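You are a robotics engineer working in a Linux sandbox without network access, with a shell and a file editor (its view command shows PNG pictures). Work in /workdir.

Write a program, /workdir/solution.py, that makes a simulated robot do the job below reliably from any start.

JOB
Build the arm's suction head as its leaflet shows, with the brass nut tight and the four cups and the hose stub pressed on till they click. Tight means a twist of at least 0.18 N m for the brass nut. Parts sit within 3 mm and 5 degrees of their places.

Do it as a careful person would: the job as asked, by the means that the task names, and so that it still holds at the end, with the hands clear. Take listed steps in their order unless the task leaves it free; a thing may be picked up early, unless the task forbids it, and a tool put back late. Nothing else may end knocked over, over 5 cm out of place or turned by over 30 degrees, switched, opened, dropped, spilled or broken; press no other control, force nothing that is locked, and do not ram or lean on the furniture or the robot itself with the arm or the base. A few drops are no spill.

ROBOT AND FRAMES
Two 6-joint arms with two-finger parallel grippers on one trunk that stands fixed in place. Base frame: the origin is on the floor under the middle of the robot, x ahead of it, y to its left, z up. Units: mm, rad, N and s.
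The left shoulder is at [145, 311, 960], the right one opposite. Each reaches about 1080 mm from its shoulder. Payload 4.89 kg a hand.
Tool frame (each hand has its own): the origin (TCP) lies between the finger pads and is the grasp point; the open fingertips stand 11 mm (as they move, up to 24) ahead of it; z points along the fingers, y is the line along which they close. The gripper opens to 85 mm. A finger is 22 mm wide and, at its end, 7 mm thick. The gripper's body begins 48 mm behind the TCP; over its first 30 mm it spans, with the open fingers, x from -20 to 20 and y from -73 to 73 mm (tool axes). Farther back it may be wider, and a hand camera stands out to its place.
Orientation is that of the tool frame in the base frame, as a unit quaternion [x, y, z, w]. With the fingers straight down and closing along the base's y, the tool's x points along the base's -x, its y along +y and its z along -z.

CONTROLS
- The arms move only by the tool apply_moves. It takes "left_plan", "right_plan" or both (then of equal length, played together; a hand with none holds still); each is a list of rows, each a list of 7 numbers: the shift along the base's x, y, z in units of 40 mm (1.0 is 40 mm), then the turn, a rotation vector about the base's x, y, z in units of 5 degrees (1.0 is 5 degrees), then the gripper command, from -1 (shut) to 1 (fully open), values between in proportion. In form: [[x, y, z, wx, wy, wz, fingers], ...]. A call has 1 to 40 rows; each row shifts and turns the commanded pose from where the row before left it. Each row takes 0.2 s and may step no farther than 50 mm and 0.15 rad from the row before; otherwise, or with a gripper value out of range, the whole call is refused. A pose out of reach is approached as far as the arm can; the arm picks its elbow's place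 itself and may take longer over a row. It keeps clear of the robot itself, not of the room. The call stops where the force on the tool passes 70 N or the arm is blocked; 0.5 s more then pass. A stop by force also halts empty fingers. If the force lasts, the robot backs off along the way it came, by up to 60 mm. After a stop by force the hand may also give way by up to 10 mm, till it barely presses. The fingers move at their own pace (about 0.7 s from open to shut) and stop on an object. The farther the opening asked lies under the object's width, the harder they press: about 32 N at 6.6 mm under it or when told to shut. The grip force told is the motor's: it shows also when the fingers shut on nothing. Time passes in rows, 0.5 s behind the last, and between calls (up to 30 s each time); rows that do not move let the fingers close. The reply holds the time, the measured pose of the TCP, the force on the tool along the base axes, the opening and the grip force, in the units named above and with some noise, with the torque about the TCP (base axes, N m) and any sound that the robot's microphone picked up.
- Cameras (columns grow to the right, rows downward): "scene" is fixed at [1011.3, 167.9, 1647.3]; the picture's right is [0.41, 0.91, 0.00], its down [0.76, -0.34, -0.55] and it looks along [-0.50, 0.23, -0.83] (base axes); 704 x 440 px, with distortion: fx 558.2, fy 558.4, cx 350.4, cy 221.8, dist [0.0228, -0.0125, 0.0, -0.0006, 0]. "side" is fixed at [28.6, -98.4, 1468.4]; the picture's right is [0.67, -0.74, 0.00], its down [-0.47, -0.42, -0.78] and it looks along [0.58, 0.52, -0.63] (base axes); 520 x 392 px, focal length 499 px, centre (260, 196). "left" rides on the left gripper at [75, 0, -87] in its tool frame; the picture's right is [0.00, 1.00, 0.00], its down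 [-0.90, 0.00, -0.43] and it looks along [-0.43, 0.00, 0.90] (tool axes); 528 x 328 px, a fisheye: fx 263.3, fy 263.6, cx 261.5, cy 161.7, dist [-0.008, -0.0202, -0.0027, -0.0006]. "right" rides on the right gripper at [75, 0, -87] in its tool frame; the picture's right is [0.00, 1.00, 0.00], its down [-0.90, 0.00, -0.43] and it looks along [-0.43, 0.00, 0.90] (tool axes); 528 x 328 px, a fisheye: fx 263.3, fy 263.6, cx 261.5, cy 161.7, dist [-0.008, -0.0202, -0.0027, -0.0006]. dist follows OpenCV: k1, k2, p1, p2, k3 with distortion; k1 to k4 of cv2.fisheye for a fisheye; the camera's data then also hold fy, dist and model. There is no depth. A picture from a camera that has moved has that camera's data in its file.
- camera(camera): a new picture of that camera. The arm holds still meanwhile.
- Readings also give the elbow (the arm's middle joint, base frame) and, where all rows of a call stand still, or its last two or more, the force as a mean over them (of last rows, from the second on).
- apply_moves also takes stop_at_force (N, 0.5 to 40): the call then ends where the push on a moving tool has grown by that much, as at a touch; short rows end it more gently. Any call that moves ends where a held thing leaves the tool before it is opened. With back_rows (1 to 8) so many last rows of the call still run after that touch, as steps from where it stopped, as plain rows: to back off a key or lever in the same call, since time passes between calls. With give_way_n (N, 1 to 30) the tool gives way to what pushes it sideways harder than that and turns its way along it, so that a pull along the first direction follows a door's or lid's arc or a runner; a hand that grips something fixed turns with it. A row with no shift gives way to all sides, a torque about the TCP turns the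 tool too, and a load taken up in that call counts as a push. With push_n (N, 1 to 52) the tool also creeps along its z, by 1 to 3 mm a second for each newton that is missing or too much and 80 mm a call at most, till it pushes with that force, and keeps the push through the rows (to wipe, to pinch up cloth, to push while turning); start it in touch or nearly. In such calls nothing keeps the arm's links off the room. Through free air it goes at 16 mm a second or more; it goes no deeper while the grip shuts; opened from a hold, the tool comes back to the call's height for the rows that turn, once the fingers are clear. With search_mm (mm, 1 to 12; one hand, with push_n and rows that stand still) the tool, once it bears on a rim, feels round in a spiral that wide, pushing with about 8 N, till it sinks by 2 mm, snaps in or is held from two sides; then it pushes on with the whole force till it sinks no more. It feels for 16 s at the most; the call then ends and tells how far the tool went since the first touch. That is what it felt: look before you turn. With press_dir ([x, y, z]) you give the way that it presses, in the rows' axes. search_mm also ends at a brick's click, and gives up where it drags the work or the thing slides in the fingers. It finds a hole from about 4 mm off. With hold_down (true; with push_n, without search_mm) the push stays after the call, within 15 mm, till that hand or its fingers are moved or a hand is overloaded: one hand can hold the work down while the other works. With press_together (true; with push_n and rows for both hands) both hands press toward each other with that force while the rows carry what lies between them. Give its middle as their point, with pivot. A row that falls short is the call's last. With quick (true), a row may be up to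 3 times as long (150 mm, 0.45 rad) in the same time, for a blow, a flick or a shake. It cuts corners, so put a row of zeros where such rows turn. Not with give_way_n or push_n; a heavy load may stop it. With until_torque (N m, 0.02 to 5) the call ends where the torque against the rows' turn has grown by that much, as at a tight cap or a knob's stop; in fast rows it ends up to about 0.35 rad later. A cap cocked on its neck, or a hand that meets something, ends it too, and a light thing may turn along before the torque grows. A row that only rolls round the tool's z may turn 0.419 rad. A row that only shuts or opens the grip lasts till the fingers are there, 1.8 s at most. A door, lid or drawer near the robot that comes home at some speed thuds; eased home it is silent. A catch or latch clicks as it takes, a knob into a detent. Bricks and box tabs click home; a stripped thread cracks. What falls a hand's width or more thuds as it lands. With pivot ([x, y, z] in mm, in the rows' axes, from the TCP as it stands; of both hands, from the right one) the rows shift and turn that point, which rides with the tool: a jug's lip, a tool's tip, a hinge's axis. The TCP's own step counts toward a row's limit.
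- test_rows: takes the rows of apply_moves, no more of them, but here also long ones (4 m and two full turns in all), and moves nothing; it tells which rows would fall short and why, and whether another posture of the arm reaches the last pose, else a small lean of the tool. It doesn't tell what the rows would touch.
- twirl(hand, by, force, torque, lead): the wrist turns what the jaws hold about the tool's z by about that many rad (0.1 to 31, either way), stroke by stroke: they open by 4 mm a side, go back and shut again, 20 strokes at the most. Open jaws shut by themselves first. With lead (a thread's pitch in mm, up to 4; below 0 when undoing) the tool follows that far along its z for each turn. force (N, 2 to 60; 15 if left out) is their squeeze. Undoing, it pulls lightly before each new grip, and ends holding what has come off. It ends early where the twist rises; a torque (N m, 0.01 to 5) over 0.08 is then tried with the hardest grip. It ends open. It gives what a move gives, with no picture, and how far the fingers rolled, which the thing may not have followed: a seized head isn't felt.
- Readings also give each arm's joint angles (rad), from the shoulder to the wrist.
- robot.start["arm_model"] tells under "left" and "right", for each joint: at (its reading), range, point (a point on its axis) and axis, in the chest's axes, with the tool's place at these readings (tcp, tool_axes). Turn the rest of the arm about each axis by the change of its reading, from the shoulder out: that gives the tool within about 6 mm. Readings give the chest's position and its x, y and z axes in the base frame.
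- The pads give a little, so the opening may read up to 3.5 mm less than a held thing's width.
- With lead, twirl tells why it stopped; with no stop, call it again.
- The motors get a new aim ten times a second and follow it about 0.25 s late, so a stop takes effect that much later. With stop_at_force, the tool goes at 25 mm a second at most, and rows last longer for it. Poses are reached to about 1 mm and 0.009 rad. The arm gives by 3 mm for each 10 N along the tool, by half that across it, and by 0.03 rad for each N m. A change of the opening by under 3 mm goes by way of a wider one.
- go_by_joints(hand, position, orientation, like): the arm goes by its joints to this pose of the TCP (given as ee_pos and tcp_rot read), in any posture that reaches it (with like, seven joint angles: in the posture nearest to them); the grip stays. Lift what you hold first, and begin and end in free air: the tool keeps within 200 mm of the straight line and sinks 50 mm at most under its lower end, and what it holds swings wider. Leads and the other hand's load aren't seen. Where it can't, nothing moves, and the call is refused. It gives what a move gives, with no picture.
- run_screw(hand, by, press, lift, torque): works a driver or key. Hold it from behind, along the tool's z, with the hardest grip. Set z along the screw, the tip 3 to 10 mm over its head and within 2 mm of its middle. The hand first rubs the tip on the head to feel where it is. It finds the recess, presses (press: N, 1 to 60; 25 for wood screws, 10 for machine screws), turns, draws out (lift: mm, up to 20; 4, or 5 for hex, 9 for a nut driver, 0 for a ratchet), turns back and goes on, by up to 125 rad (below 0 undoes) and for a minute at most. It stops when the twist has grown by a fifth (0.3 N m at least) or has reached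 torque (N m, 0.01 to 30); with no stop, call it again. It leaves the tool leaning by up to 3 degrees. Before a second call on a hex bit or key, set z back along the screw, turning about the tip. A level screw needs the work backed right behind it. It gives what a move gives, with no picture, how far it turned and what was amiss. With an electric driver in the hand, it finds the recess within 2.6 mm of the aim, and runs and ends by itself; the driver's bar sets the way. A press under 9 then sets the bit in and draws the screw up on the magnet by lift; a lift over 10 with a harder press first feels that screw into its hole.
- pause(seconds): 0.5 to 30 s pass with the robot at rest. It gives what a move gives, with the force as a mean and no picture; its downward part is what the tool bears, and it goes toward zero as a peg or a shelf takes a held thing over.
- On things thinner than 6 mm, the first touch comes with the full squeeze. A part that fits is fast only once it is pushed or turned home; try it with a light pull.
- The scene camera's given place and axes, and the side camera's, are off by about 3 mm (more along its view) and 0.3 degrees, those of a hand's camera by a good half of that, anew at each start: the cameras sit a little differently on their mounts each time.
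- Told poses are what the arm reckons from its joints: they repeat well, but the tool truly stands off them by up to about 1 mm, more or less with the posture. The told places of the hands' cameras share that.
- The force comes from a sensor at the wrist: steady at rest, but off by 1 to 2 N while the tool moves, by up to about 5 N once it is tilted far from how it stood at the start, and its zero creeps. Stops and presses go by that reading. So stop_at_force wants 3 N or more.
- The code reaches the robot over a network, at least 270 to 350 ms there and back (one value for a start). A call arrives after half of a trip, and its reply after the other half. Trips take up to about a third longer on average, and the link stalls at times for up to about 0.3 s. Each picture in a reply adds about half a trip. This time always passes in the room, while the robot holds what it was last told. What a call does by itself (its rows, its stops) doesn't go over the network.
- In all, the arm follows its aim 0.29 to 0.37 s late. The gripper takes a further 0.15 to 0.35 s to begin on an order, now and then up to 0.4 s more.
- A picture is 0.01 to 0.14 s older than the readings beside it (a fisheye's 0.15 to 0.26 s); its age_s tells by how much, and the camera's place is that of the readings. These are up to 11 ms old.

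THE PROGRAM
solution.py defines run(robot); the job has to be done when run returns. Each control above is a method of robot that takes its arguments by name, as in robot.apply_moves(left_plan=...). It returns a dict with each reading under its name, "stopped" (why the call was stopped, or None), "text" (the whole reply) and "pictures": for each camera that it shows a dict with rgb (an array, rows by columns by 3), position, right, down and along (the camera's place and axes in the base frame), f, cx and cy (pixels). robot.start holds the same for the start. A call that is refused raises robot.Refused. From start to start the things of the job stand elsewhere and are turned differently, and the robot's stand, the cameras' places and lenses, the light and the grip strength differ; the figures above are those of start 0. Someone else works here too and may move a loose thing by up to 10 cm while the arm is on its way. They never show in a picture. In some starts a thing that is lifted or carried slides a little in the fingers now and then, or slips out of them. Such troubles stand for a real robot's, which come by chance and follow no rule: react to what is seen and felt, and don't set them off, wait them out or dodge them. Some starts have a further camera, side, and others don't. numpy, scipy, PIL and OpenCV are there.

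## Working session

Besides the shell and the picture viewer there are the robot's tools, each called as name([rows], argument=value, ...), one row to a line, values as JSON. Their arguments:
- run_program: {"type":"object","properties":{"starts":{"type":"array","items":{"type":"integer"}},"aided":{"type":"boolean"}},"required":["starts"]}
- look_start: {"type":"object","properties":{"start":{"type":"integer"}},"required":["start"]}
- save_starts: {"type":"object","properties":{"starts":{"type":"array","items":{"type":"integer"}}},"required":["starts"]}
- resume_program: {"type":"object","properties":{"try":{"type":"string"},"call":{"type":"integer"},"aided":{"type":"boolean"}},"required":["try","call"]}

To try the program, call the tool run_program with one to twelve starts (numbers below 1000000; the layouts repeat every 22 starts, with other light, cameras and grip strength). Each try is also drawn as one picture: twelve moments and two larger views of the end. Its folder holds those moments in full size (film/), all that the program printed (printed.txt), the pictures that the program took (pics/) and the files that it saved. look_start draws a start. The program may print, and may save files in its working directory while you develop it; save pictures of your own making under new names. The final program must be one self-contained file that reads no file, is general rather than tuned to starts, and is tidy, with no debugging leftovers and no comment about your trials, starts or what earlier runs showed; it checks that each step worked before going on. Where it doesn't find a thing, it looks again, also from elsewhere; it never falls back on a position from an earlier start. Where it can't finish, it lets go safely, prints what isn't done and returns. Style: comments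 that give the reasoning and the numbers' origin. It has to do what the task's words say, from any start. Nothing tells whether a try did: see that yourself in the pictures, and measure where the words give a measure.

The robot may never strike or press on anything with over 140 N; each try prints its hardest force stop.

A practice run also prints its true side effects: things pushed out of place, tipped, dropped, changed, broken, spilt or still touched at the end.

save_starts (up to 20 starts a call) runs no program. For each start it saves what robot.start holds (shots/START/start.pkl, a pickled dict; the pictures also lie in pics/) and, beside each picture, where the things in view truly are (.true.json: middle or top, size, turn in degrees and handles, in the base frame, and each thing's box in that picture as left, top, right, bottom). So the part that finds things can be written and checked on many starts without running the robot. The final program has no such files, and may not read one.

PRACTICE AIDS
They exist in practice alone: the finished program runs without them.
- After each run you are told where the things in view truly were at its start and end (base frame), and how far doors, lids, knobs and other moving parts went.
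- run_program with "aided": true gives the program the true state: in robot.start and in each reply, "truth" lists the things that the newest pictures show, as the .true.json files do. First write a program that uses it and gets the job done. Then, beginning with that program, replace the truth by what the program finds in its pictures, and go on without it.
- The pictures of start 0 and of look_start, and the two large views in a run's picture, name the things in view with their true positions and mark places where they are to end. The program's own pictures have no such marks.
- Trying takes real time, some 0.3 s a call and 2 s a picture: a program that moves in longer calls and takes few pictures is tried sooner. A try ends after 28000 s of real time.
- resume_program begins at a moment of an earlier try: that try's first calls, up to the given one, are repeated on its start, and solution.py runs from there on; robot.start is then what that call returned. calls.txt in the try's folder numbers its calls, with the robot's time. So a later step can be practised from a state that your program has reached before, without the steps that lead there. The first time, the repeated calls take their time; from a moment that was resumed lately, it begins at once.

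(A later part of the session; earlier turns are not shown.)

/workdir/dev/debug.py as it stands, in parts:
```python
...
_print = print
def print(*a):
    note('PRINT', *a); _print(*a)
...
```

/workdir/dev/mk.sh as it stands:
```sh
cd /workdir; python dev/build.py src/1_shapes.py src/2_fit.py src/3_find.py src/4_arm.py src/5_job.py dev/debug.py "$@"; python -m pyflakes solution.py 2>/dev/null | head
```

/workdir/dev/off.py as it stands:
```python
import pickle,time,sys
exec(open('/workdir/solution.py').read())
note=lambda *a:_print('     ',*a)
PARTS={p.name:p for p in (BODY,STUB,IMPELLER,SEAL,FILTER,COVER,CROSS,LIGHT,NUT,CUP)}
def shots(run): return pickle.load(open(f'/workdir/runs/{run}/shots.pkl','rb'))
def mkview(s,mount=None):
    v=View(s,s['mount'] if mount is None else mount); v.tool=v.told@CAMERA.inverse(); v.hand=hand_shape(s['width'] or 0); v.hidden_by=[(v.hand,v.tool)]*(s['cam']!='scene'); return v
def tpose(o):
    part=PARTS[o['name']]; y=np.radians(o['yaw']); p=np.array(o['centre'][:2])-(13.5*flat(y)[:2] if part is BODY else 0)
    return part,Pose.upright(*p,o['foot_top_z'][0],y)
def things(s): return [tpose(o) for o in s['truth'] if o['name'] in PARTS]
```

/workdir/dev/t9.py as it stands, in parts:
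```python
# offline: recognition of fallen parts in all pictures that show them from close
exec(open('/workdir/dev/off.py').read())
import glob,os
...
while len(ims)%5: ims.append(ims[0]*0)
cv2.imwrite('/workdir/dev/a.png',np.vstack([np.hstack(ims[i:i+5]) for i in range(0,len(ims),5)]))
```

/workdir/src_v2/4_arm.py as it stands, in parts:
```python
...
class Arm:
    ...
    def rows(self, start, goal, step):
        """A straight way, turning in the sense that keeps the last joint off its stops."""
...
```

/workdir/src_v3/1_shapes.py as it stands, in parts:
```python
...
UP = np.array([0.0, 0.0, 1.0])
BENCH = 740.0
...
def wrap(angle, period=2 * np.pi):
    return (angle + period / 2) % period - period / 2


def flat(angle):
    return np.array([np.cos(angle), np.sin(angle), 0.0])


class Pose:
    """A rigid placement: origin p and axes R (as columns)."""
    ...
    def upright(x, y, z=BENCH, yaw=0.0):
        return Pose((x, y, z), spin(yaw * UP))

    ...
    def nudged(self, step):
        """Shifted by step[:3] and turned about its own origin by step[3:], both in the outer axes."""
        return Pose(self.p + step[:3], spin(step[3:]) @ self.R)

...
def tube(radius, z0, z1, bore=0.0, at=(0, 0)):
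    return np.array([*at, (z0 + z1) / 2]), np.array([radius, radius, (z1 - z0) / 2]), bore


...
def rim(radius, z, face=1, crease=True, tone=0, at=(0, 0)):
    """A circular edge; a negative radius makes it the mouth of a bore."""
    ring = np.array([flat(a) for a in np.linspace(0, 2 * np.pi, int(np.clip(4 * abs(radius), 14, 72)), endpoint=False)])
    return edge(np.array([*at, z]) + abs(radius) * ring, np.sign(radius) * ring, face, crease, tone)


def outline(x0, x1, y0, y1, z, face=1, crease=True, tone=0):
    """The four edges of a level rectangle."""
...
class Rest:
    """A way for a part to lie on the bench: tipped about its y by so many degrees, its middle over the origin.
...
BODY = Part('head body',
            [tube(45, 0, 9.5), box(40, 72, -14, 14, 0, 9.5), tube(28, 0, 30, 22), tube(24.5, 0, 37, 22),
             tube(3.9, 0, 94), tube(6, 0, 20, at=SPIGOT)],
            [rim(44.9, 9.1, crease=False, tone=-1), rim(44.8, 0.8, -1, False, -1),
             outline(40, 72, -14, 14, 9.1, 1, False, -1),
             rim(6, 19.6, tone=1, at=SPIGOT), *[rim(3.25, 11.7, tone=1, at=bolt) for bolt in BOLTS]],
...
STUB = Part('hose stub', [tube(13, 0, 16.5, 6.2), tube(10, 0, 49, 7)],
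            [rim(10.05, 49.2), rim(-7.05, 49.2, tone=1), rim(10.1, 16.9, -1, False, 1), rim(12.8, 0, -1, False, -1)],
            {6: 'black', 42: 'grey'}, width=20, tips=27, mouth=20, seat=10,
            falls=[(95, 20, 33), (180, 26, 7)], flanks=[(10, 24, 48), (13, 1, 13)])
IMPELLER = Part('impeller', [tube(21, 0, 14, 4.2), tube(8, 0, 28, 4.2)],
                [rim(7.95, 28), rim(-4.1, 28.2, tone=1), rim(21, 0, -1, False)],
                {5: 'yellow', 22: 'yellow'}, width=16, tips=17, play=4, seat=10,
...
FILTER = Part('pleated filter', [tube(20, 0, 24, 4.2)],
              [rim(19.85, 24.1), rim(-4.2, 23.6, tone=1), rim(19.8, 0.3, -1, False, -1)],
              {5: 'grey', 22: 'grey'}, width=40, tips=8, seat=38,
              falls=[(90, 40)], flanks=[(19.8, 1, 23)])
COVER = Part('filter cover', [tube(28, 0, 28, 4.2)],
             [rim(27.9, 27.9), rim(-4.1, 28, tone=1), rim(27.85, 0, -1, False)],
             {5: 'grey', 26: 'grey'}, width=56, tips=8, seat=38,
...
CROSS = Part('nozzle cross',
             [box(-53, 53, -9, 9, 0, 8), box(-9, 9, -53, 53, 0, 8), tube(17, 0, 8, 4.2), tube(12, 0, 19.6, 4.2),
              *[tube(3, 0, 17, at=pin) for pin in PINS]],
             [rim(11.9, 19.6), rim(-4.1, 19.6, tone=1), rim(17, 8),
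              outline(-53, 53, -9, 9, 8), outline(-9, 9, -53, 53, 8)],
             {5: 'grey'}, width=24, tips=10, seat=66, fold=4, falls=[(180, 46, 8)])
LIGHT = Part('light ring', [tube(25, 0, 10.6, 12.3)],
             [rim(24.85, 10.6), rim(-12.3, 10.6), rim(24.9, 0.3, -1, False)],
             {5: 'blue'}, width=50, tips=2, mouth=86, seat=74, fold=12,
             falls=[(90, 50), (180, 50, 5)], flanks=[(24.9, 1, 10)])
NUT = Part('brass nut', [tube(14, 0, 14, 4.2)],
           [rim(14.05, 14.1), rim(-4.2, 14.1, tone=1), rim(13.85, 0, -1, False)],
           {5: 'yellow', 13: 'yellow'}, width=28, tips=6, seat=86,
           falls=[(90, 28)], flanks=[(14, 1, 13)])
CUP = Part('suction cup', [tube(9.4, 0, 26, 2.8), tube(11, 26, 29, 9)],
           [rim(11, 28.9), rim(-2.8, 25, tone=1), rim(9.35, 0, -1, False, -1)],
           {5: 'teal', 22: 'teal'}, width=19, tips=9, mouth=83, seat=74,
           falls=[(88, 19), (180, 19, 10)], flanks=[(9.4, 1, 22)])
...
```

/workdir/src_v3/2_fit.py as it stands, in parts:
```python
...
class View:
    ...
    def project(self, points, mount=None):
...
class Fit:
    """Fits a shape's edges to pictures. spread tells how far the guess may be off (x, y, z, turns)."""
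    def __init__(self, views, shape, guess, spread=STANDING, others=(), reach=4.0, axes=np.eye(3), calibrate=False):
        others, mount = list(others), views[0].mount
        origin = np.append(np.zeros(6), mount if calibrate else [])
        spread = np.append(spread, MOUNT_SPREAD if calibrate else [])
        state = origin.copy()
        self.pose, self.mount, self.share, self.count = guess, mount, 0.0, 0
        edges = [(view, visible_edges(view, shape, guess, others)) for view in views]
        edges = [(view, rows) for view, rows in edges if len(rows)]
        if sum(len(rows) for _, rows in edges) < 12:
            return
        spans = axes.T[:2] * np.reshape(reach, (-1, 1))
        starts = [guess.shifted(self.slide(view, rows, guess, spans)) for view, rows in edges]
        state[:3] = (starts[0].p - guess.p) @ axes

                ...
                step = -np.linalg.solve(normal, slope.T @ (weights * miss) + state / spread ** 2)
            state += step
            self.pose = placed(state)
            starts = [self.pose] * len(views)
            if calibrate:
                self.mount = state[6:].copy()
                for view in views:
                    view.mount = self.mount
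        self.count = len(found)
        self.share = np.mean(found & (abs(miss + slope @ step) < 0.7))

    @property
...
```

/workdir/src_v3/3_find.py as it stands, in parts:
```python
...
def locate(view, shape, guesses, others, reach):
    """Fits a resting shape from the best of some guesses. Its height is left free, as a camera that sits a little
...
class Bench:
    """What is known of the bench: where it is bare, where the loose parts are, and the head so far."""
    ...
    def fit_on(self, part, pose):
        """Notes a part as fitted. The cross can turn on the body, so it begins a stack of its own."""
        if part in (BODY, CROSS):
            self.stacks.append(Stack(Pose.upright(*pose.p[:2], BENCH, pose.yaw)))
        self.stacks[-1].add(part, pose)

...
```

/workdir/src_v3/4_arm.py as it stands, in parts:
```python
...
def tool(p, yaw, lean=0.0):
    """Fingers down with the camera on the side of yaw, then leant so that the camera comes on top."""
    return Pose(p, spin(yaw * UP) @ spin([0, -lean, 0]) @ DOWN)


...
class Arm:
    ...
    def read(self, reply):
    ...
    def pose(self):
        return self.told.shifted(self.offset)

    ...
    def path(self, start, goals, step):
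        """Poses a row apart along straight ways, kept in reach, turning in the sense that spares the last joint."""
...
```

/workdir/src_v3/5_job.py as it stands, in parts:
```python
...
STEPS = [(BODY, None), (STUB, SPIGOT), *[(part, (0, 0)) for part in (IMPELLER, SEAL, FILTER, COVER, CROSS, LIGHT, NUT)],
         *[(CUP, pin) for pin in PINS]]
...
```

```bash
cd /workdir; for s in 1 3 4 5 6 8 18; do echo "## $s"; grep -h "tighten\|until_torque': np\|left -\|left 0" runs/030_start$s/log.txt | cut -c1-170 | sed 's/np.float64//; s/stopped in row/stop/; s/(right hand)//; s/(left hand)//' | sed -E 's/([0-9]\.[0-9]{3})[0-9]+/\1/g'; done; grep -h "PRINT\|SLID" runs/030_start{3,13}/log.txt | cut -c1-150 | head; sed -n 1,60p dev/nut2.py
```

```text
## 1
    left 0.59
    left -0.56
#196 t=379 r n=8 {'push_n': 11.408, 'until_torque': (0.196)} p=[623.7, -77.8, 853.9] y=91 F=[0.5, -1.0, 1.9] T=-0.02 w=28.3 stopped in
    tighten back 0.0 squeeze 24.5 goal 0.22 0.2 True sunk 1.75
#201 t=388 r n=8 {'push_n': 11.316, 'until_torque': (0.135)} p=[624.0, -76.9, 854.0] y=115 F=[0.9, -0.4, 1.2] T=0.02 w=28.3 stop 4 (righ
    tighten back 0.0 squeeze 24.7 goal 0.22 0.14 True sunk 1.65
## 3
    left 0.83
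    left -0.35
#266 t=548 r n=8 {'push_n': 17, 'until_torque': (0.25)} p=[780.0, -66.7, 855.6] y=115 F=[-1.3, -0.3, 0.1] T=-0.05 w=28.0 stop 3 : the torq
    tighten back 0.0 squeeze 43.3 goal 0.28 0.25 True sunk 0.77
#271 t=556 r n=8 {'push_n': 17, 'until_torque': (0.25)} p=[780.6, -66.6, 855.4] y=114 F=[-0.9, 0.2, 0.4] T=-0.05 w=28.0 stop 3 : the torqu
    tighten back 0.0 squeeze 43.8 goal 0.28 0.25 True sunk 0.97
## 4
    left 0.04
#195 t=396 r n=8 {'push_n': 17, 'until_torque': (0.28)} p=[694.2, -115.6, 852.3] y=123 F=[-3.8, -1.5, 14.0] T=0.16 w=27.9 
    tighten back 32.0 squeeze 37.8 goal 0.28 0.28 False sunk 3.22
#200 t=406 r n=8 {'push_n': 17, 'until_torque': (0.28)} p=[694.8, -115.1, 854.7] y=118 F=[-0.6, 0.3, 1.0] T=-0.09 w=27.9 stop 3 : the torq
    tighten back 0.0 squeeze 37.5 goal 0.28 0.28 True sunk 0.82
#205 t=413 r n=8 {'push_n': 17, 'until_torque': (0.205)} p=[694.7, -114.9, 855.8] y=118 F=[0.3, 0.2, -0.2] T=-0.05 w=27.9 stop 2 : the tor
    tighten back 0.0 squeeze 37.4 goal 0.2 0.2 True sunk -0.28
## 5
    plan head body left 0.0 room 15.0 distance 793.17
    plan hose stub left 0.0 room 15.0 distance 612.34
    plan impeller left 0.0 room 15.0 distance 766.93
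    plan pleated filter left 0.0 room 15.0 distance 599.12
    plan filter cover left 0.0 room 15.0 distance 812.45
    plan nozzle cross left 0.0 room 15.0 distance 627.69
    plan light ring left 0.0 room 15.0 distance 714.73
    plan brass nut left 0.0 room 15.0 distance 716.08
    left 0.63
    left -0.12
#234 t=462 l n=8 {'push_n': 17, 'until_torque': (0.28)} p=[758.7, 47.2, 855.0] y=118 F=[-0.6, -0.4, 3.3] T=-0.12 w=27.9 stop 7 : the torque
    tighten back 16.0 squeeze 41.5 goal 0.28 0.28 True sunk 0.6
#239 t=470 l n=8 {'push_n': 17, 'until_torque': (0.25)} p=[759.2, 47.0, 854.8] y=115 F=[0.7, -0.1, 1.2] T=-0.11 w=27.9 stop 3 : the torque 
    tighten back 0.0 squeeze 42.4 goal 0.28 0.25 True sunk 0.8
    plan suction cup left 0.0 room 15.0 distance 622.91
    plan suction cup left 0.0 room 15.0 distance 677.42
    plan suction cup left 0.0 room 15.0 distance 774.76
    plan suction cup left 0.0 room 15.0 distance 726.58
## 6
    left 0.81
    left -0.25
#221 t=423 r n=8 {'push_n': 16.468, 'until_torque': (0.28)} p=[695.8, -135.1, 855.8] y=128 F=[0.5, 0.4, 0.5] T=-0.08 w=28.1 stop 3 : the t
    tighten back 16.0 squeeze 35.4 goal 0.28 0.28 True sunk 0.51
#229 t=438 r n=8 {'push_n': 16.238, 'until_torque': (0.28)} p=[696.4, -134.8, 854.8] y=127 F=[-0.2, 1.1, 0.8] T=-0.12 w=28.1 stop 4 : the 
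    tighten back 4.0 squeeze 35.9 goal 0.28 0.28 True sunk 1.51
## 8
    left 0.75
    left -0.08
#198 t=394 r n=8 {'push_n': 17, 'until_torque': (0.26)} p=[632.2, -271.6, 854.7] y=122 F=[-0.2, 0.0, 1.8] T=-0.11 w=28.1 stop 4 : the torq
    tighten back 16.0 squeeze 37.7 goal 0.28 0.26 True sunk 0.53
#203 t=403 r n=8 {'push_n': 17, 'until_torque': (0.25)} p=[632.6, -271.4, 854.7] y=120 F=[0.2, 0.2, 0.6] T=-0.1 w=28.1 stop 3 : the torque
    tighten back 0.0 squeeze 37.9 goal 0.28 0.25 True sunk 0.53
## 18
    plan head body left 0.0 room 15.0 distance 812.35
    plan hose stub left 0.0 room 15.0 distance 787.93
    plan impeller left 0.0 room 15.0 distance 731.54
    plan pleated filter left 0.0 room 15.0 distance 663.85
    plan filter cover left 0.0 room 15.0 distance 773.26
    plan nozzle cross left 0.0 room 15.0 distance 663.86
    plan light ring left 0.0 room 15.0 distance 892.36
    plan brass nut left 0.0 room 12.34 distance 891.67
    plan brass nut left 0.0 room 15.0 distance 798.54
    left 0.87
    left -0.3
    left -0.43
#235 t=469 l n=8 {'push_n': 17, 'until_torque': (0.28)} p=[730.5, -37.2, 855.9] y=-74 F=[-1.5, -0.2, 1.3] T=-0.04 w=28.0 stop 5 : the torqu
    tighten back 8.0 squeeze 39.1 goal 0.28 0.28 True sunk 0.68
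#240 t=477 l n=8 {'push_n': 17, 'until_torque': (0.25)} p=[731.0, -37.1, 855.6] y=-76 F=[-0.7, 0.4, 1.3] T=-0.06 w=28.0 stop 3 : the torque
    tighten back 0.0 squeeze 38.7 goal 0.28 0.25 True sunk 0.98
    plan suction cup left 0.0 room 15.0 distance 685.05
    plan suction cup left 0.0 room 15.0 distance 854.19
    plan suction cup left 0.0 room 15.0 distance 797.31
    plan suction cup left 0.0 room 15.0 distance 668.3
    PRINT Trying again: the hose stub is no longer where it was seen.
    PRINT Trying again: the right arm was stopped in row 10 (right hand): the held thing left the tool; the commanded pose is now the measured one.
    SLID [764.32 -25.81 848.02] yaw 89.7 tilt 0.5 share 0.81/58 [  0.34  -0.19 -15.58] [0.16 0.06 0.03]
    PRINT Trying again: the suction cup has slid in the fingers.
    PRINT The suction head is built.
    SLID [590.48  73.26 851.56] yaw 6.7 tilt 5.2 share 0.71/59 [ 0.72 -0.06 -2.99] [ 1.03  0.88 -2.22]
    PRINT Trying again: the seal ring has slid in the fingers.
    PRINT Trying again: the left arm was stopped in row 8 (left hand): the held thing left the tool; the commanded pose is now the measured one.
    PRINT Trying again: the brass nut does not get tight.
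    PRINT Trying again: the brass nut does not get tight.

def run(robot):
    robot.start.setdefault('arm_model', {'left': {'point': [[60, 420, 0]]}, 'right': {'point': [[60, -420, 0]]}})
    arm = Arm(robot, 'right'); arm.asked = 37; out = []
    def truth(tag):
        T = robot.camera(camera='right')['truth']; T = T['things'] if isinstance(T, dict) else T
        out.append(tag + ' ' + ' '.join(f"{o['name'][-5:]} {o['yaw']:.0f}" for o in T if o['name'] in ('head body', 'brass nut', 'light ring', 'nozzle cross')))
    def regrip(z, joint, to=0):
        arm.grip(37); arm.play(arm.way([arm.pose.shifted((z - arm.pose.p[2]) * UP)], 45) + arm.rolling(arm.last_joint - joint)); arm.grip(to)
    def steps(push, n, by):
        row = ''; j = arm.last_joint
        for _ in range(n):
            arm.play(arm.rolling(by, 0.04), push_n=push)
            row += f' | {j - arm.last_joint:.2f} T{arm.twist:.2f} F{arm.force[2]:.0f} z{arm.pose.p[2] - 850:.1f} w{arm.opening}' + (' ' + arm.reply['text'].split('heard')[1][:20] if 'heard' in arm.reply['text'] else '')
        out.append(row)
    truth('start'); j0 = arm.last_joint
    def twist(push, T, joint, z=856.5):
        regrip(z, joint); w = arm.opening; arm.push(push); F, z1, T0 = arm.force[2], arm.pose.p[2], arm.twist; j = arm.last_joint
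        r = arm.play(arm.rolling(0.32, 0.04), push_n=push, until_torque=T)
        out.append(f'push {push} T {T} j {np.degrees(joint - j0):.0f} w {w} F {F} T0 {T0} z {z1 - z:.1f} -> {str(r)[:17]} turned {np.degrees(j - arm.last_joint):.1f} z {arm.pose.p[2] - z:.1f} T {arm.twist} F {arm.force[2]} w {arm.opening}')
        truth('   ')
    twist(11.5, 0.22, j0 + np.pi / 2)
    twist(11.5, 0.22, arm.last_joint)
    twist(11.5, 0.25, arm.last_joint)
    twist(11.5, 0.28, arm.last_joint)
    j0 = arm.last_joint; row = ''
    for k in range(10):
        regrip(856.5, j0 + np.radians(5 * k)); row += f' {np.degrees(arm.last_joint - j0):.0f}:{arm.opening}'
    out.append(row); truth('scan')
    _print('\n'.join(out))
```

```bash
cd /workdir; cat > dev/under.py <<'E'
# top view of the upper face of parts that stand upright or on their heads, rectified; usage: under.py run:idx:name ...
exec(open('/workdir/dev/off.py').read())
ims=[]
for a in sys.argv[1:]:
    run,i,name=a.split(':'); s=shots(run)[int(i)]; v=mkview(s)
    o=min((o for o in s['truth'] if name in o['name'] and o['foot_top_z'][0]<743),key=lambda o:np.linalg.norm((v.tool.p-o['centre'])[:2])); part=PARTS[o['name']]
    R=part.radius+6; t=np.linspace(-R,R,300); X,Y=np.meshgrid(t,-t)
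    P=np.dstack([X+o['centre'][0],Y+o['centre'][1],X*0+o['foot_top_z'][1]])
    im=cv2.remap(v.rgb,np.float32(v.project(P)),None,cv2.INTER_CUBIC)
    im=(255*(np.clip(im,0,255)[:,:,::-1]/255.)**0.7).astype(np.uint8).copy()
    for r in np.arange(-int(R),int(R)+1): cv2.line(im,(int(150+r*150/R),300),(int(150+r*150/R),292 if r%5 else 282),(0,0,255),1)
    cv2.putText(im,f"{i} t{o['tilt']}",(3,14),0,0.5,(0,255,255),1); ims.append(im)
while len(ims)%5: ims.append(ims[0]*0)
cv2.imwrite('/workdir/dev/a.png',np.vstack([np.hstack(ims[i:i+5]) for i in range(0,len(ims),5)]))
E
python dev/under.py 030_start1:119:cup 030_start1:121:cup 030_start1:123:cup 030_start1:125:cup 030_start1:100:cup 030_start13:73:nut 030_start13:75:nut 030_start13:78:nut 030_start13:79:nut 030_start13:70:nut
```

```text
Traceback (most recent call last):
  File "/workdir/dev/under.py", line 6, in <module>
    o=min((o for o in s['truth'] if name in o['name'] and o['foot_top_z'][0]<743),key=lambda o:np.linalg.norm((v.tool.p-o['centre'])[:2])); part=PARTS[o['name']]
ValueError: min() iterable argument is empty
```

View /workdir/dev/a.png

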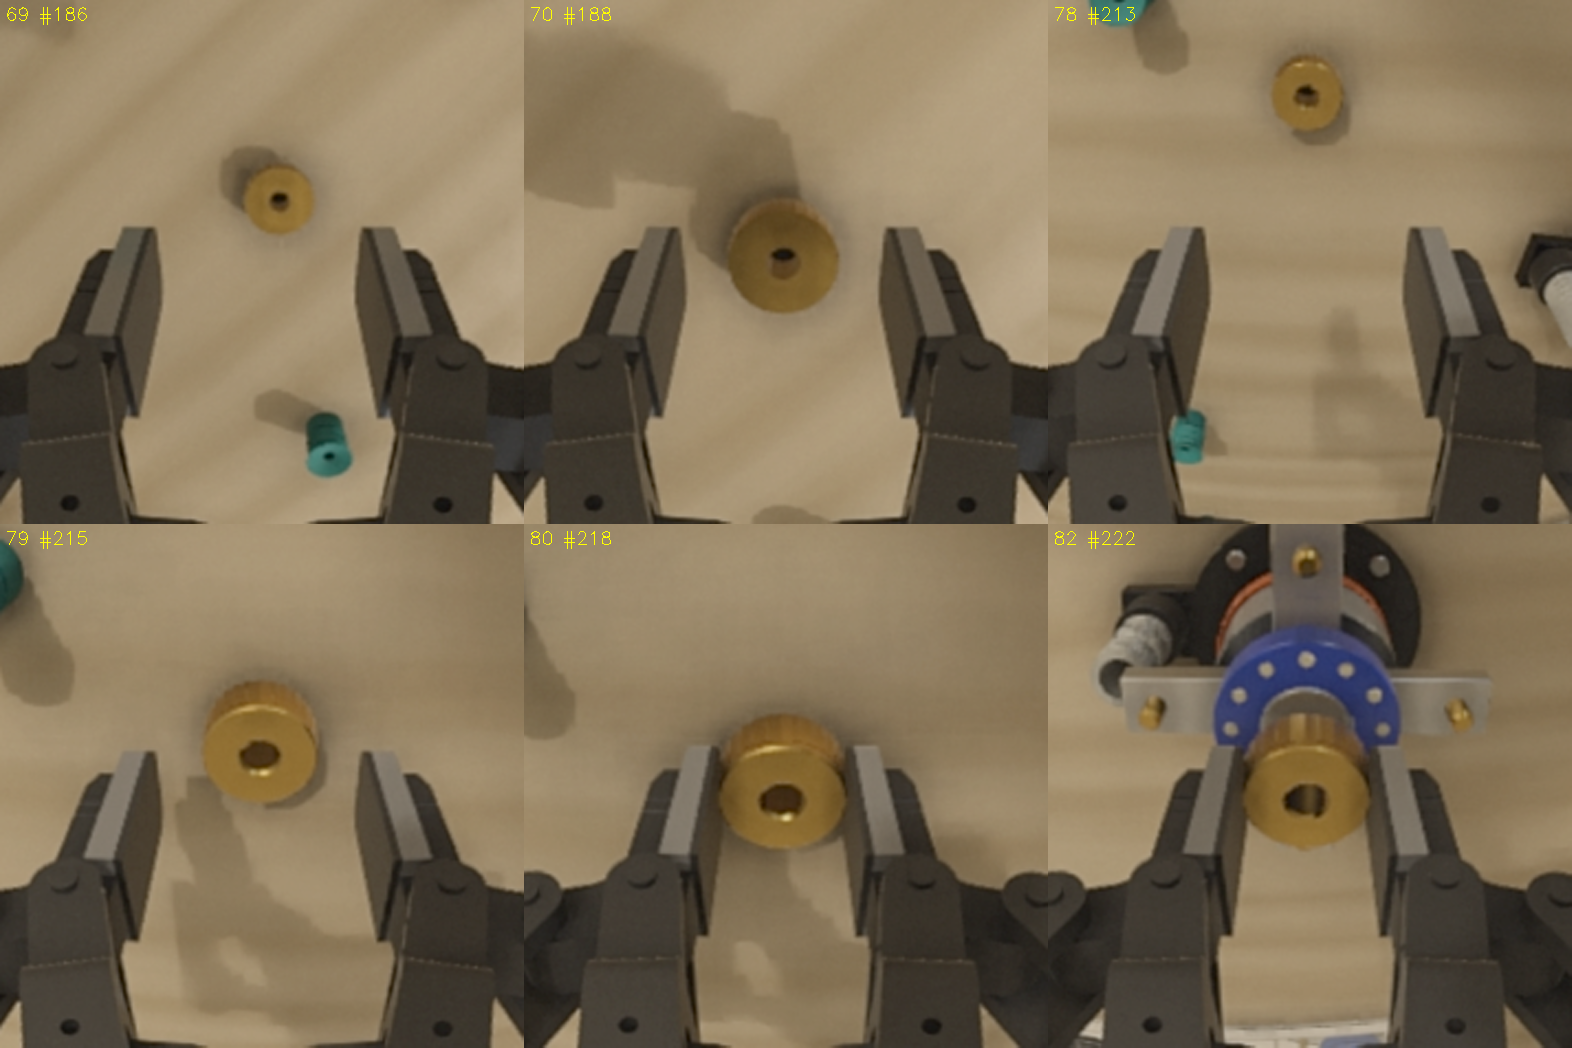

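```bash
cd /workdir; sed -i "s/o\['foot_top_z'\]\[0\]<743/o['centre'][2]<770/; s/X\*0+o\['foot_top_z'\]\[1\]/X*0+BENCH+part.height/" dev/under.py; python -c "
import pickle
S=pickle.load(open('runs/030_start13/shots.pkl','rb'))
for i in (70,73,75,78): print([o for o in S[i]['truth'] if 'nut' in o['name']])"; python dev/under.py 030_start1:119:cup 030_start1:121:cup 030_start1:123:cup 030_start1:125:cup 030_start1:100:cup 030_start13:73:nut 030_start13:75:nut 030_start13:78:nut 030_start13:79:nut 030_start13:70:nut
```

```text
[{'name': 'brass nut', 'centre': [787.0, -177.0, 747.0], 'size': [29.0, 29.0, 14.0], 'yaw': 143.0, 'tilt': 0, 'foot_top_z': [740.0, 754.0]}]
[{'name': 'brass nut', 'centre': [775.0, -240.0, 747.0], 'size': [29.0, 29.0, 14.0], 'yaw': -167.0, 'tilt': 180, 'foot_top_z': [740.0, 754.0]}]
[{'name': 'brass nut', 'centre': [775.0, -240.0, 747.0], 'size': [29.0, 29.0, 14.0], 'yaw': -167.0, 'tilt': 180, 'foot_top_z': [740.0, 754.0]}]
[]Traceback (most recent call last):
  File "/workdir/dev/under.py", line 6, in <module>
    o=min((o for o in s['truth'] if name in o['name'] and o['centre'][2]<770),key=lambda o:np.linalg.norm((v.tool.p-o['centre'])[:2])); part=PARTS[o['name']]
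ValueError: min() iterable argument is empty
```

```bash
cd /workdir; python - <<'E'
s=open('dev/under.py').read()
s=s.replace("s=shots(run)[int(i)]","S=shots(run); s=S[int(i)]").replace("for o in s['truth'] if name","for k in (0,1,-1,2,-2) for o in S[min(int(i)+k,len(S)-1)]['truth'] if name")
s=s.replace("    R=part.radius+6;","    rest=part.upright if o['tilt']<90 else Rest(part,180,1); f=locate(v,part,[Pose.upright(*o['centre'][:2])@rest.pose],[],3); o=dict(o,centre=f.pose.p); _print(i,f)\n    R=part.radius+6;")
open('dev/under.py','w').write(s)
E
python dev/under.py 030_start1:119:cup 030_start1:121:cup 030_start1:123:cup 030_start1:125:cup 030_start1:100:cup 030_start13:73:nut 030_start13:75:nut 030_start13:78:nut 030_start13:79:nut 030_start13:70:nut
```

```text
119 [602.06 -17.87 769.  ] yaw 180.0 tilt 180.0 share 0.91/23
121 [601.85 -17.82 769.  ] yaw 180.0 tilt 180.0 share 0.83/24
123 [601.44 -17.4  769.  ] yaw -180.0 tilt 180.0 share 0.88/25
125 [601.12 -17.39 769.  ] yaw 180.0 tilt 180.0 share 0.88/25
100 [ 807.92 -355.06  740.  ] yaw 0.0 tilt 0.0 share 0.85/71
73 [ 787. -177.  740.] yaw 0.0 tilt 0.0 share 0.00/91
75 [ 774.57 -238.95  754.  ] yaw -180.0 tilt 180.0 share 0.90/40
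78 [ 648.51 -120.15  754.  ] yaw -180.0 tilt 180.0 share 0.94/51
79 [ 647.97 -120.19  754.  ] yaw -180.0 tilt 180.0 share 0.98/49
70 [ 786.84 -175.78  740.  ] yaw -0.0 tilt 0.0 share 0.87/85
```

View /workdir/dev/a.png

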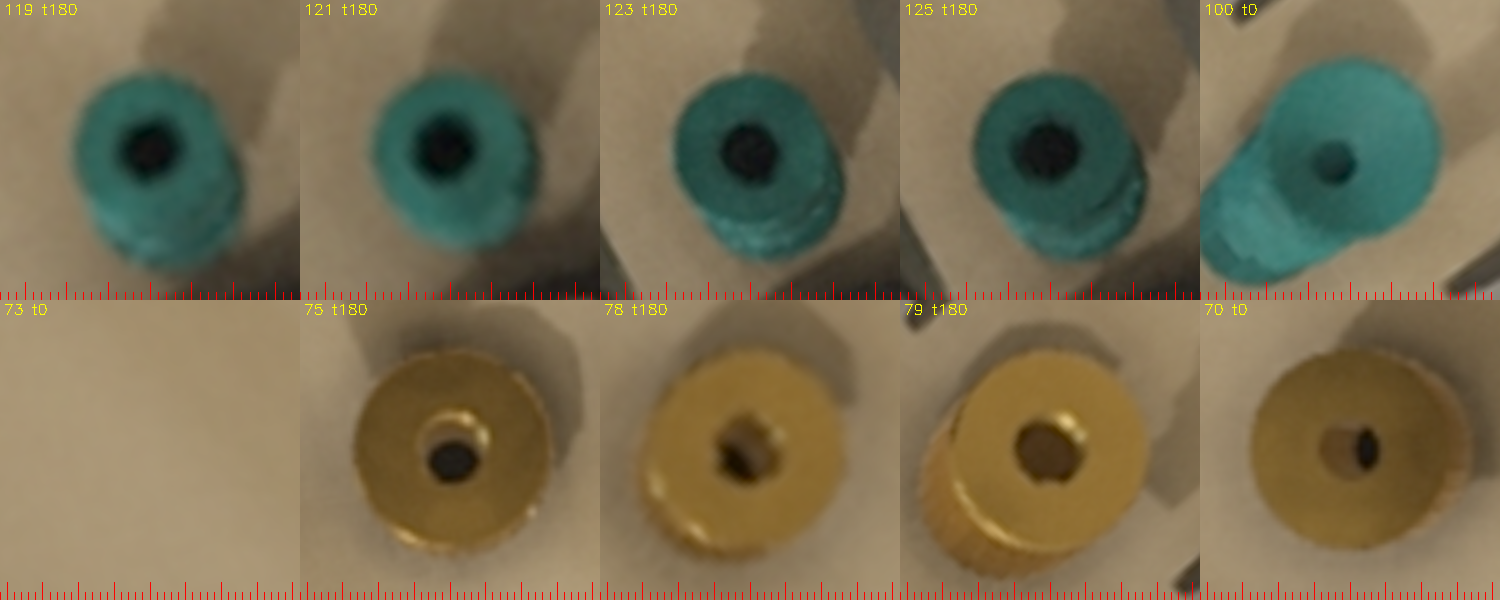

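```bash
cd /workdir; python - <<'E'
import re
def sub(path, old, new, n=1):
    s=open(path).read(); assert s.count(old)>=1, (path, old); assert n==0 or s.count(old)==n, (path, old, s.count(old)); open(path,'w').write(s.replace(old,new))
P='src/1_shapes.py'
sub(P,"falls=[(95, 20, 33), (180, 26, 7)]","falls=[(95, 20, 33)]")
sub(P,"rim(21, 0, -1, False)]","rim(21, 0, -1), rim(-4.1, 0, -1, tone=1)]")
sub(P,"rim(19.8, 0.3, -1, False, -1)]","rim(19.8, 0.3, -1, False, -1), rim(-4.2, 0.3, -1, tone=1)]")
sub(P,"""[tube(28, 0, 28, 4.2)],
             [rim(27.9, 27.9), rim(-4.1, 28, tone=1), rim(27.85, 0, -1, False)],""","""[tube(28, 0, 28, 25), tube(28, 3, 28, 4.2)],
             [rim(27.9, 27.9), rim(-4.1, 28, tone=1), rim(27.85, 0, -1), rim(-25, 0, -1, tone=1)],""")
sub(P,"rim(24.9, 0.3, -1, False)]","rim(24.9, 0.3, -1), rim(-12.3, 0.3, -1)]")
sub(P,"[rim(14.05, 14.1), rim(-4.2, 14.1, tone=1), rim(13.85, 0, -1, False)]","[rim(14, 14), rim(-4.2, 14, tone=1), rim(14, 0, -1), rim(-4.2, 0, -1, tone=1)]")
sub(P,"falls=[(90, 28)], flanks=[(14, 1, 13)]","falls=[(90, 28), (180, 28, 7)], flanks=[(14, 1, 13)]")
sub(P,"rim(9.35, 0, -1, False, -1)]","rim(9.35, 0, -1, tone=-1), rim(-3.6, 0, -1, tone=1)]")
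sub(P,"[tube(9.4, 0, 26, 2.8), tube(11, 26, 29, 9)]","[tube(9.4, 0, 26, 3.4), tube(11, 26, 29, 9)]")
sub(P,"outline(-53, 53, -9, 9, 8), outline(-9, 9, -53, 53, 8)]","outline(-53, 53, -9, 9, 8), outline(-9, 9, -53, 53, 8),\n              rim(-4.1, 0, -1, tone=1), rim(17, 0, -1), outline(-53, 53, -9, 9, 0, -1), outline(-9, 9, -53, 53, 0, -1)]")
P='src/2_fit.py'
sub(P,"""        self.count = len(found)
        self.share = np.mean(found & (abs(miss + slope @ step) < 0.7))
""","""        hits, rows = found & (abs(miss + slope @ step) < 0.7), np.vstack([rows for _, rows in edges])
        keyed = hits[abs(np.cross(rows[:, :3], rows[:, 3:6])[:, 2]) > 15]
        self.count, self.share = len(hits), np.mean(hits)
        self.keyed = (np.mean(keyed) if len(keyed) else 1, len(keyed))
""")
sub(P,"self.pose, self.mount, self.share, self.count = guess, mount, 0.0, 0","self.pose, self.mount, self.share, self.count, self.keyed = guess, mount, 0.0, 0, (0, 0)")
E
sh dev/mk.sh; cat > dev/t10.py <<'E'
# offline: keyed share of head fits at the true yaw and at wrong ones; loose cross with and without lower edges
exec(open('/workdir/dev/off.py').read())
import glob,os
res={}
for run in sorted(glob.glob('/workdir/runs/'+sys.argv[1])):
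    S=shots(os.path.basename(run))
    for i,s in list(enumerate(S))[::3]:
        if s['cam']=='scene': continue
        T=[t for t,o in zip(things(s),[o for o in s['truth'] if o['name'] in PARTS]) if o['tilt']<5]; v=mkview(s)
        B=[p for q,p in T if q is BODY]
        if not B or B[0].p[2]>741 or np.linalg.norm((v.tool.p-B[0].p)[:2])>70: continue
        b=Bench(); on=[(q,p) for q,p in T if np.linalg.norm((p.p-B[0].p)[:2])<62 and abs(p.p[2]-BENCH-q.seat)<1.5]
        order=[q for q,_ in STEPS]; on.sort(key=lambda t:order.index(t[0]))
        for q,p in on: b.fit_on(q,Pose.upright(*(p.p[:2] if q in(STUB,CUP) else B[0].p[:2]),BENCH+q.seat,p.yaw))
        held=[t for t in T if t[1].p[2]>745 and not any(t[1] is u[1] for u in on)]
        top=b.stacks[-1]
        for d in (0,12,25):
            f=Fit([v],top,top.pose.nudged(np.array([0,0,0,0,0,np.radians(d)])),others=held,reach=4)
            err=abs(np.degrees(wrap(f.pose.yaw-top.pose.yaw)))
            res.setdefault((len(b.stacks),err<2.5),[]).append((f.share,*f.keyed,f.count,err))
for k,r in sorted(res.items()):
    r=np.array(r); g=r[(r[:,0]>0.5)&(r[:,3]>=20)]
    _print(k,len(r),'pass',len(g),'keyed pct',np.percentile(g[g[:,2]>=10,1],[0,2,10,50,90,98,100]).round(2) if len(g) else '','few keyed',(g[:,2]<10).sum(), 'share pct',np.percentile(r[:,0],[2,10,50,90]).round(2))
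E
time python dev/t10.py "030*"
```

```text
(1, np.False_) 149 pass 13 keyed pct [0.   0.   0.   0.07 0.15 0.15 0.15] few keyed 0 share pct [0.2  0.24 0.35 0.5 ]
(1, np.True_) 76 pass 74 keyed pct [0.42 0.57 0.63 0.82 0.96 1.   1.  ] few keyed 0 share pct [0.5  0.65 0.78 0.95]
(2, np.False_) 122 pass 24 keyed pct [0.1  0.11 0.15 0.21 0.28 0.3  0.3 ] few keyed 0 share pct [0.17 0.24 0.37 0.53]
(2, np.True_) 61 pass 59 keyed pct [0.56 0.6  0.65 0.76 0.86 0.9  0.91] few keyed 0 share pct [0.5  0.57 0.73 0.82]
real	0m12.221s
user	0m12.510s
sys	0m0.345s
```

```bash
cd /workdir; python - <<'E'
def sub(path, old, new, n=1):
    s=open(path).read(); assert s.count(old)==n, (path, old, s.count(old)); open(path,'w').write(s.replace(old,new))
P='src/2_fit.py'
sub(P,"""        self.count, self.share = len(hits), np.mean(hits)
        self.keyed = (np.mean(keyed) if len(keyed) else 1, len(keyed))
""","""        self.count, self.share = len(hits), min(np.mean(hits), np.mean(keyed) + 0.12 if len(keyed) >= 10 else 1)
""")
sub(P,"self.pose, self.mount, self.share, self.count, self.keyed = guess, mount, 0.0, 0, (0, 0)","self.pose, self.mount, self.share, self.count = guess, mount, 0.0, 0")
E
sh dev/mk.sh; cat > dev/t11.py <<'E'
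exec(open('/workdir/dev/off.py').read())
import glob,os,copy
old=copy.copy(CROSS); old.edges=CROSS.edges[CROSS.edges[:,6]>0]
res={}; lamps=[]
for run in sorted(glob.glob('/workdir/runs/030*')):
    S=shots(os.path.basename(run))
    for i,s in enumerate(S):
        if s['cam']=='scene': continue
        T=things(s); v=mkview(s)
        for q,p in T:
            d=np.linalg.norm((v.tool.p-p.p)[:2]); others=[t for t in T if t[0] is not q]
            if q is CROSS and d<60 and (i%3==0 or p.p[2]<742):
                a,b=[Fit([v],c,p,others=others,reach=3) for c in (old,CROSS)]
                res.setdefault('loose' if p.p[2]<742 else 'head' if p.p[2]<808 else 'held',[]).append((a.share,b.share,a.count,b.count,np.linalg.norm(a.pose.p-b.pose.p),np.degrees(wrap(a.pose.yaw-p.yaw)),np.degrees(wrap(b.pose.yaw-p.yaw))))
            if q is LIGHT and d<40 and p.p[2]<816 and not any(t[0] is NUT and t[1].p[2]>800 for t in T):
                f=Fit([v],q,p,others=others,reach=3)
                angles = np.linspace(0, 2 * np.pi, 144, endpoint=False)
                pixels = np.float32(v.project(f.pose.p + [19 * flat(a) + LIGHT.height * UP for a in angles]))
                red = cv2.remap(v.rgb[..., 0], pixels[None], None, cv2.INTER_LINEAR)[0]; z=red@np.exp(12j*angles)/red.sum()
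                lamps.append((round(p.p[2]),round(abs(z),2),round(np.degrees(wrap(np.angle(z)/12-p.yaw,np.pi/6)),1)))
for k,r in res.items():
    r=np.array(r); _print(k,len(r),'mean',r.mean(0).round(2),'min',r.min(0).round(2),'max',r.max(0).round(2))
_print(' '.join(f'{a}:{b:.2f}:{c:.1f}' for a,b,c in sorted(lamps)))
E
python dev/t11.py
```

```text
loose 27 mean [8.0000e-01 7.5000e-01 1.9489e+02 2.3141e+02 8.0000e-02 1.4000e-01
 1.4000e-01] min [  0.68   0.56 139.   158.     0.    -0.45  -0.46] max [9.10e-01 8.80e-01 2.31e+02 2.67e+02 2.40e-01 6.40e-01 7.20e-01]
held 5 mean [6.700e-01 6.400e-01 1.600e+02 1.984e+02 2.600e-01 1.000e-01 5.000e-02] min [ 6.00e-01  5.90e-01  1.45e+02  1.81e+02  1.20e-01 -3.50e-01 -4.50e-01] max [  0.74   0.7  180.   224.     0.58   0.63   0.58]
head 55 mean [ 8.2000e-01  7.8000e-01  8.0200e+01  1.0069e+02  3.2000e-01 -0.0000e+00
 -4.0000e-02] min [ 0.59  0.57 14.   23.    0.   -1.2  -1.19] max [  1.     0.95 217.   254.     3.7    0.71   0.71]
740:0.17:-0.4 740:0.21:-0.3 740:0.27:-0.3 740:0.28:-0.3 740:0.29:-0.3 740:0.29:-0.1 740:0.29:0.5 740:0.31:0.0 740:0.31:0.2 740:0.31:0.7 740:0.32:-0.4 740:0.32:-0.2 740:0.32:-0.2 740:0.32:-0.1 740:0.33:-0.7 740:0.33:-0.4 740:0.33:-0.1 740:0.33:0.4 740:0.34:-0.5 740:0.34:-0.2 740:0.34:-0.1 740:0.34:0.1 740:0.34:0.2 740:0.35:-0.2 740:0.35:0.1 740:0.36:-0.1 740:0.36:0.2 740:0.36:0.2 740:0.36:0.5 740:0.37:-0.0 804:0.28:0.1 804:0.32:-0.0 814:0.21:-0.4 814:0.23:0.3 814:0.33:-0.1 814:0.33:0.1 814:0.34:0.2 814:0.35:0.5 814:0.36:-0.0 814:0.37:-0.2
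```

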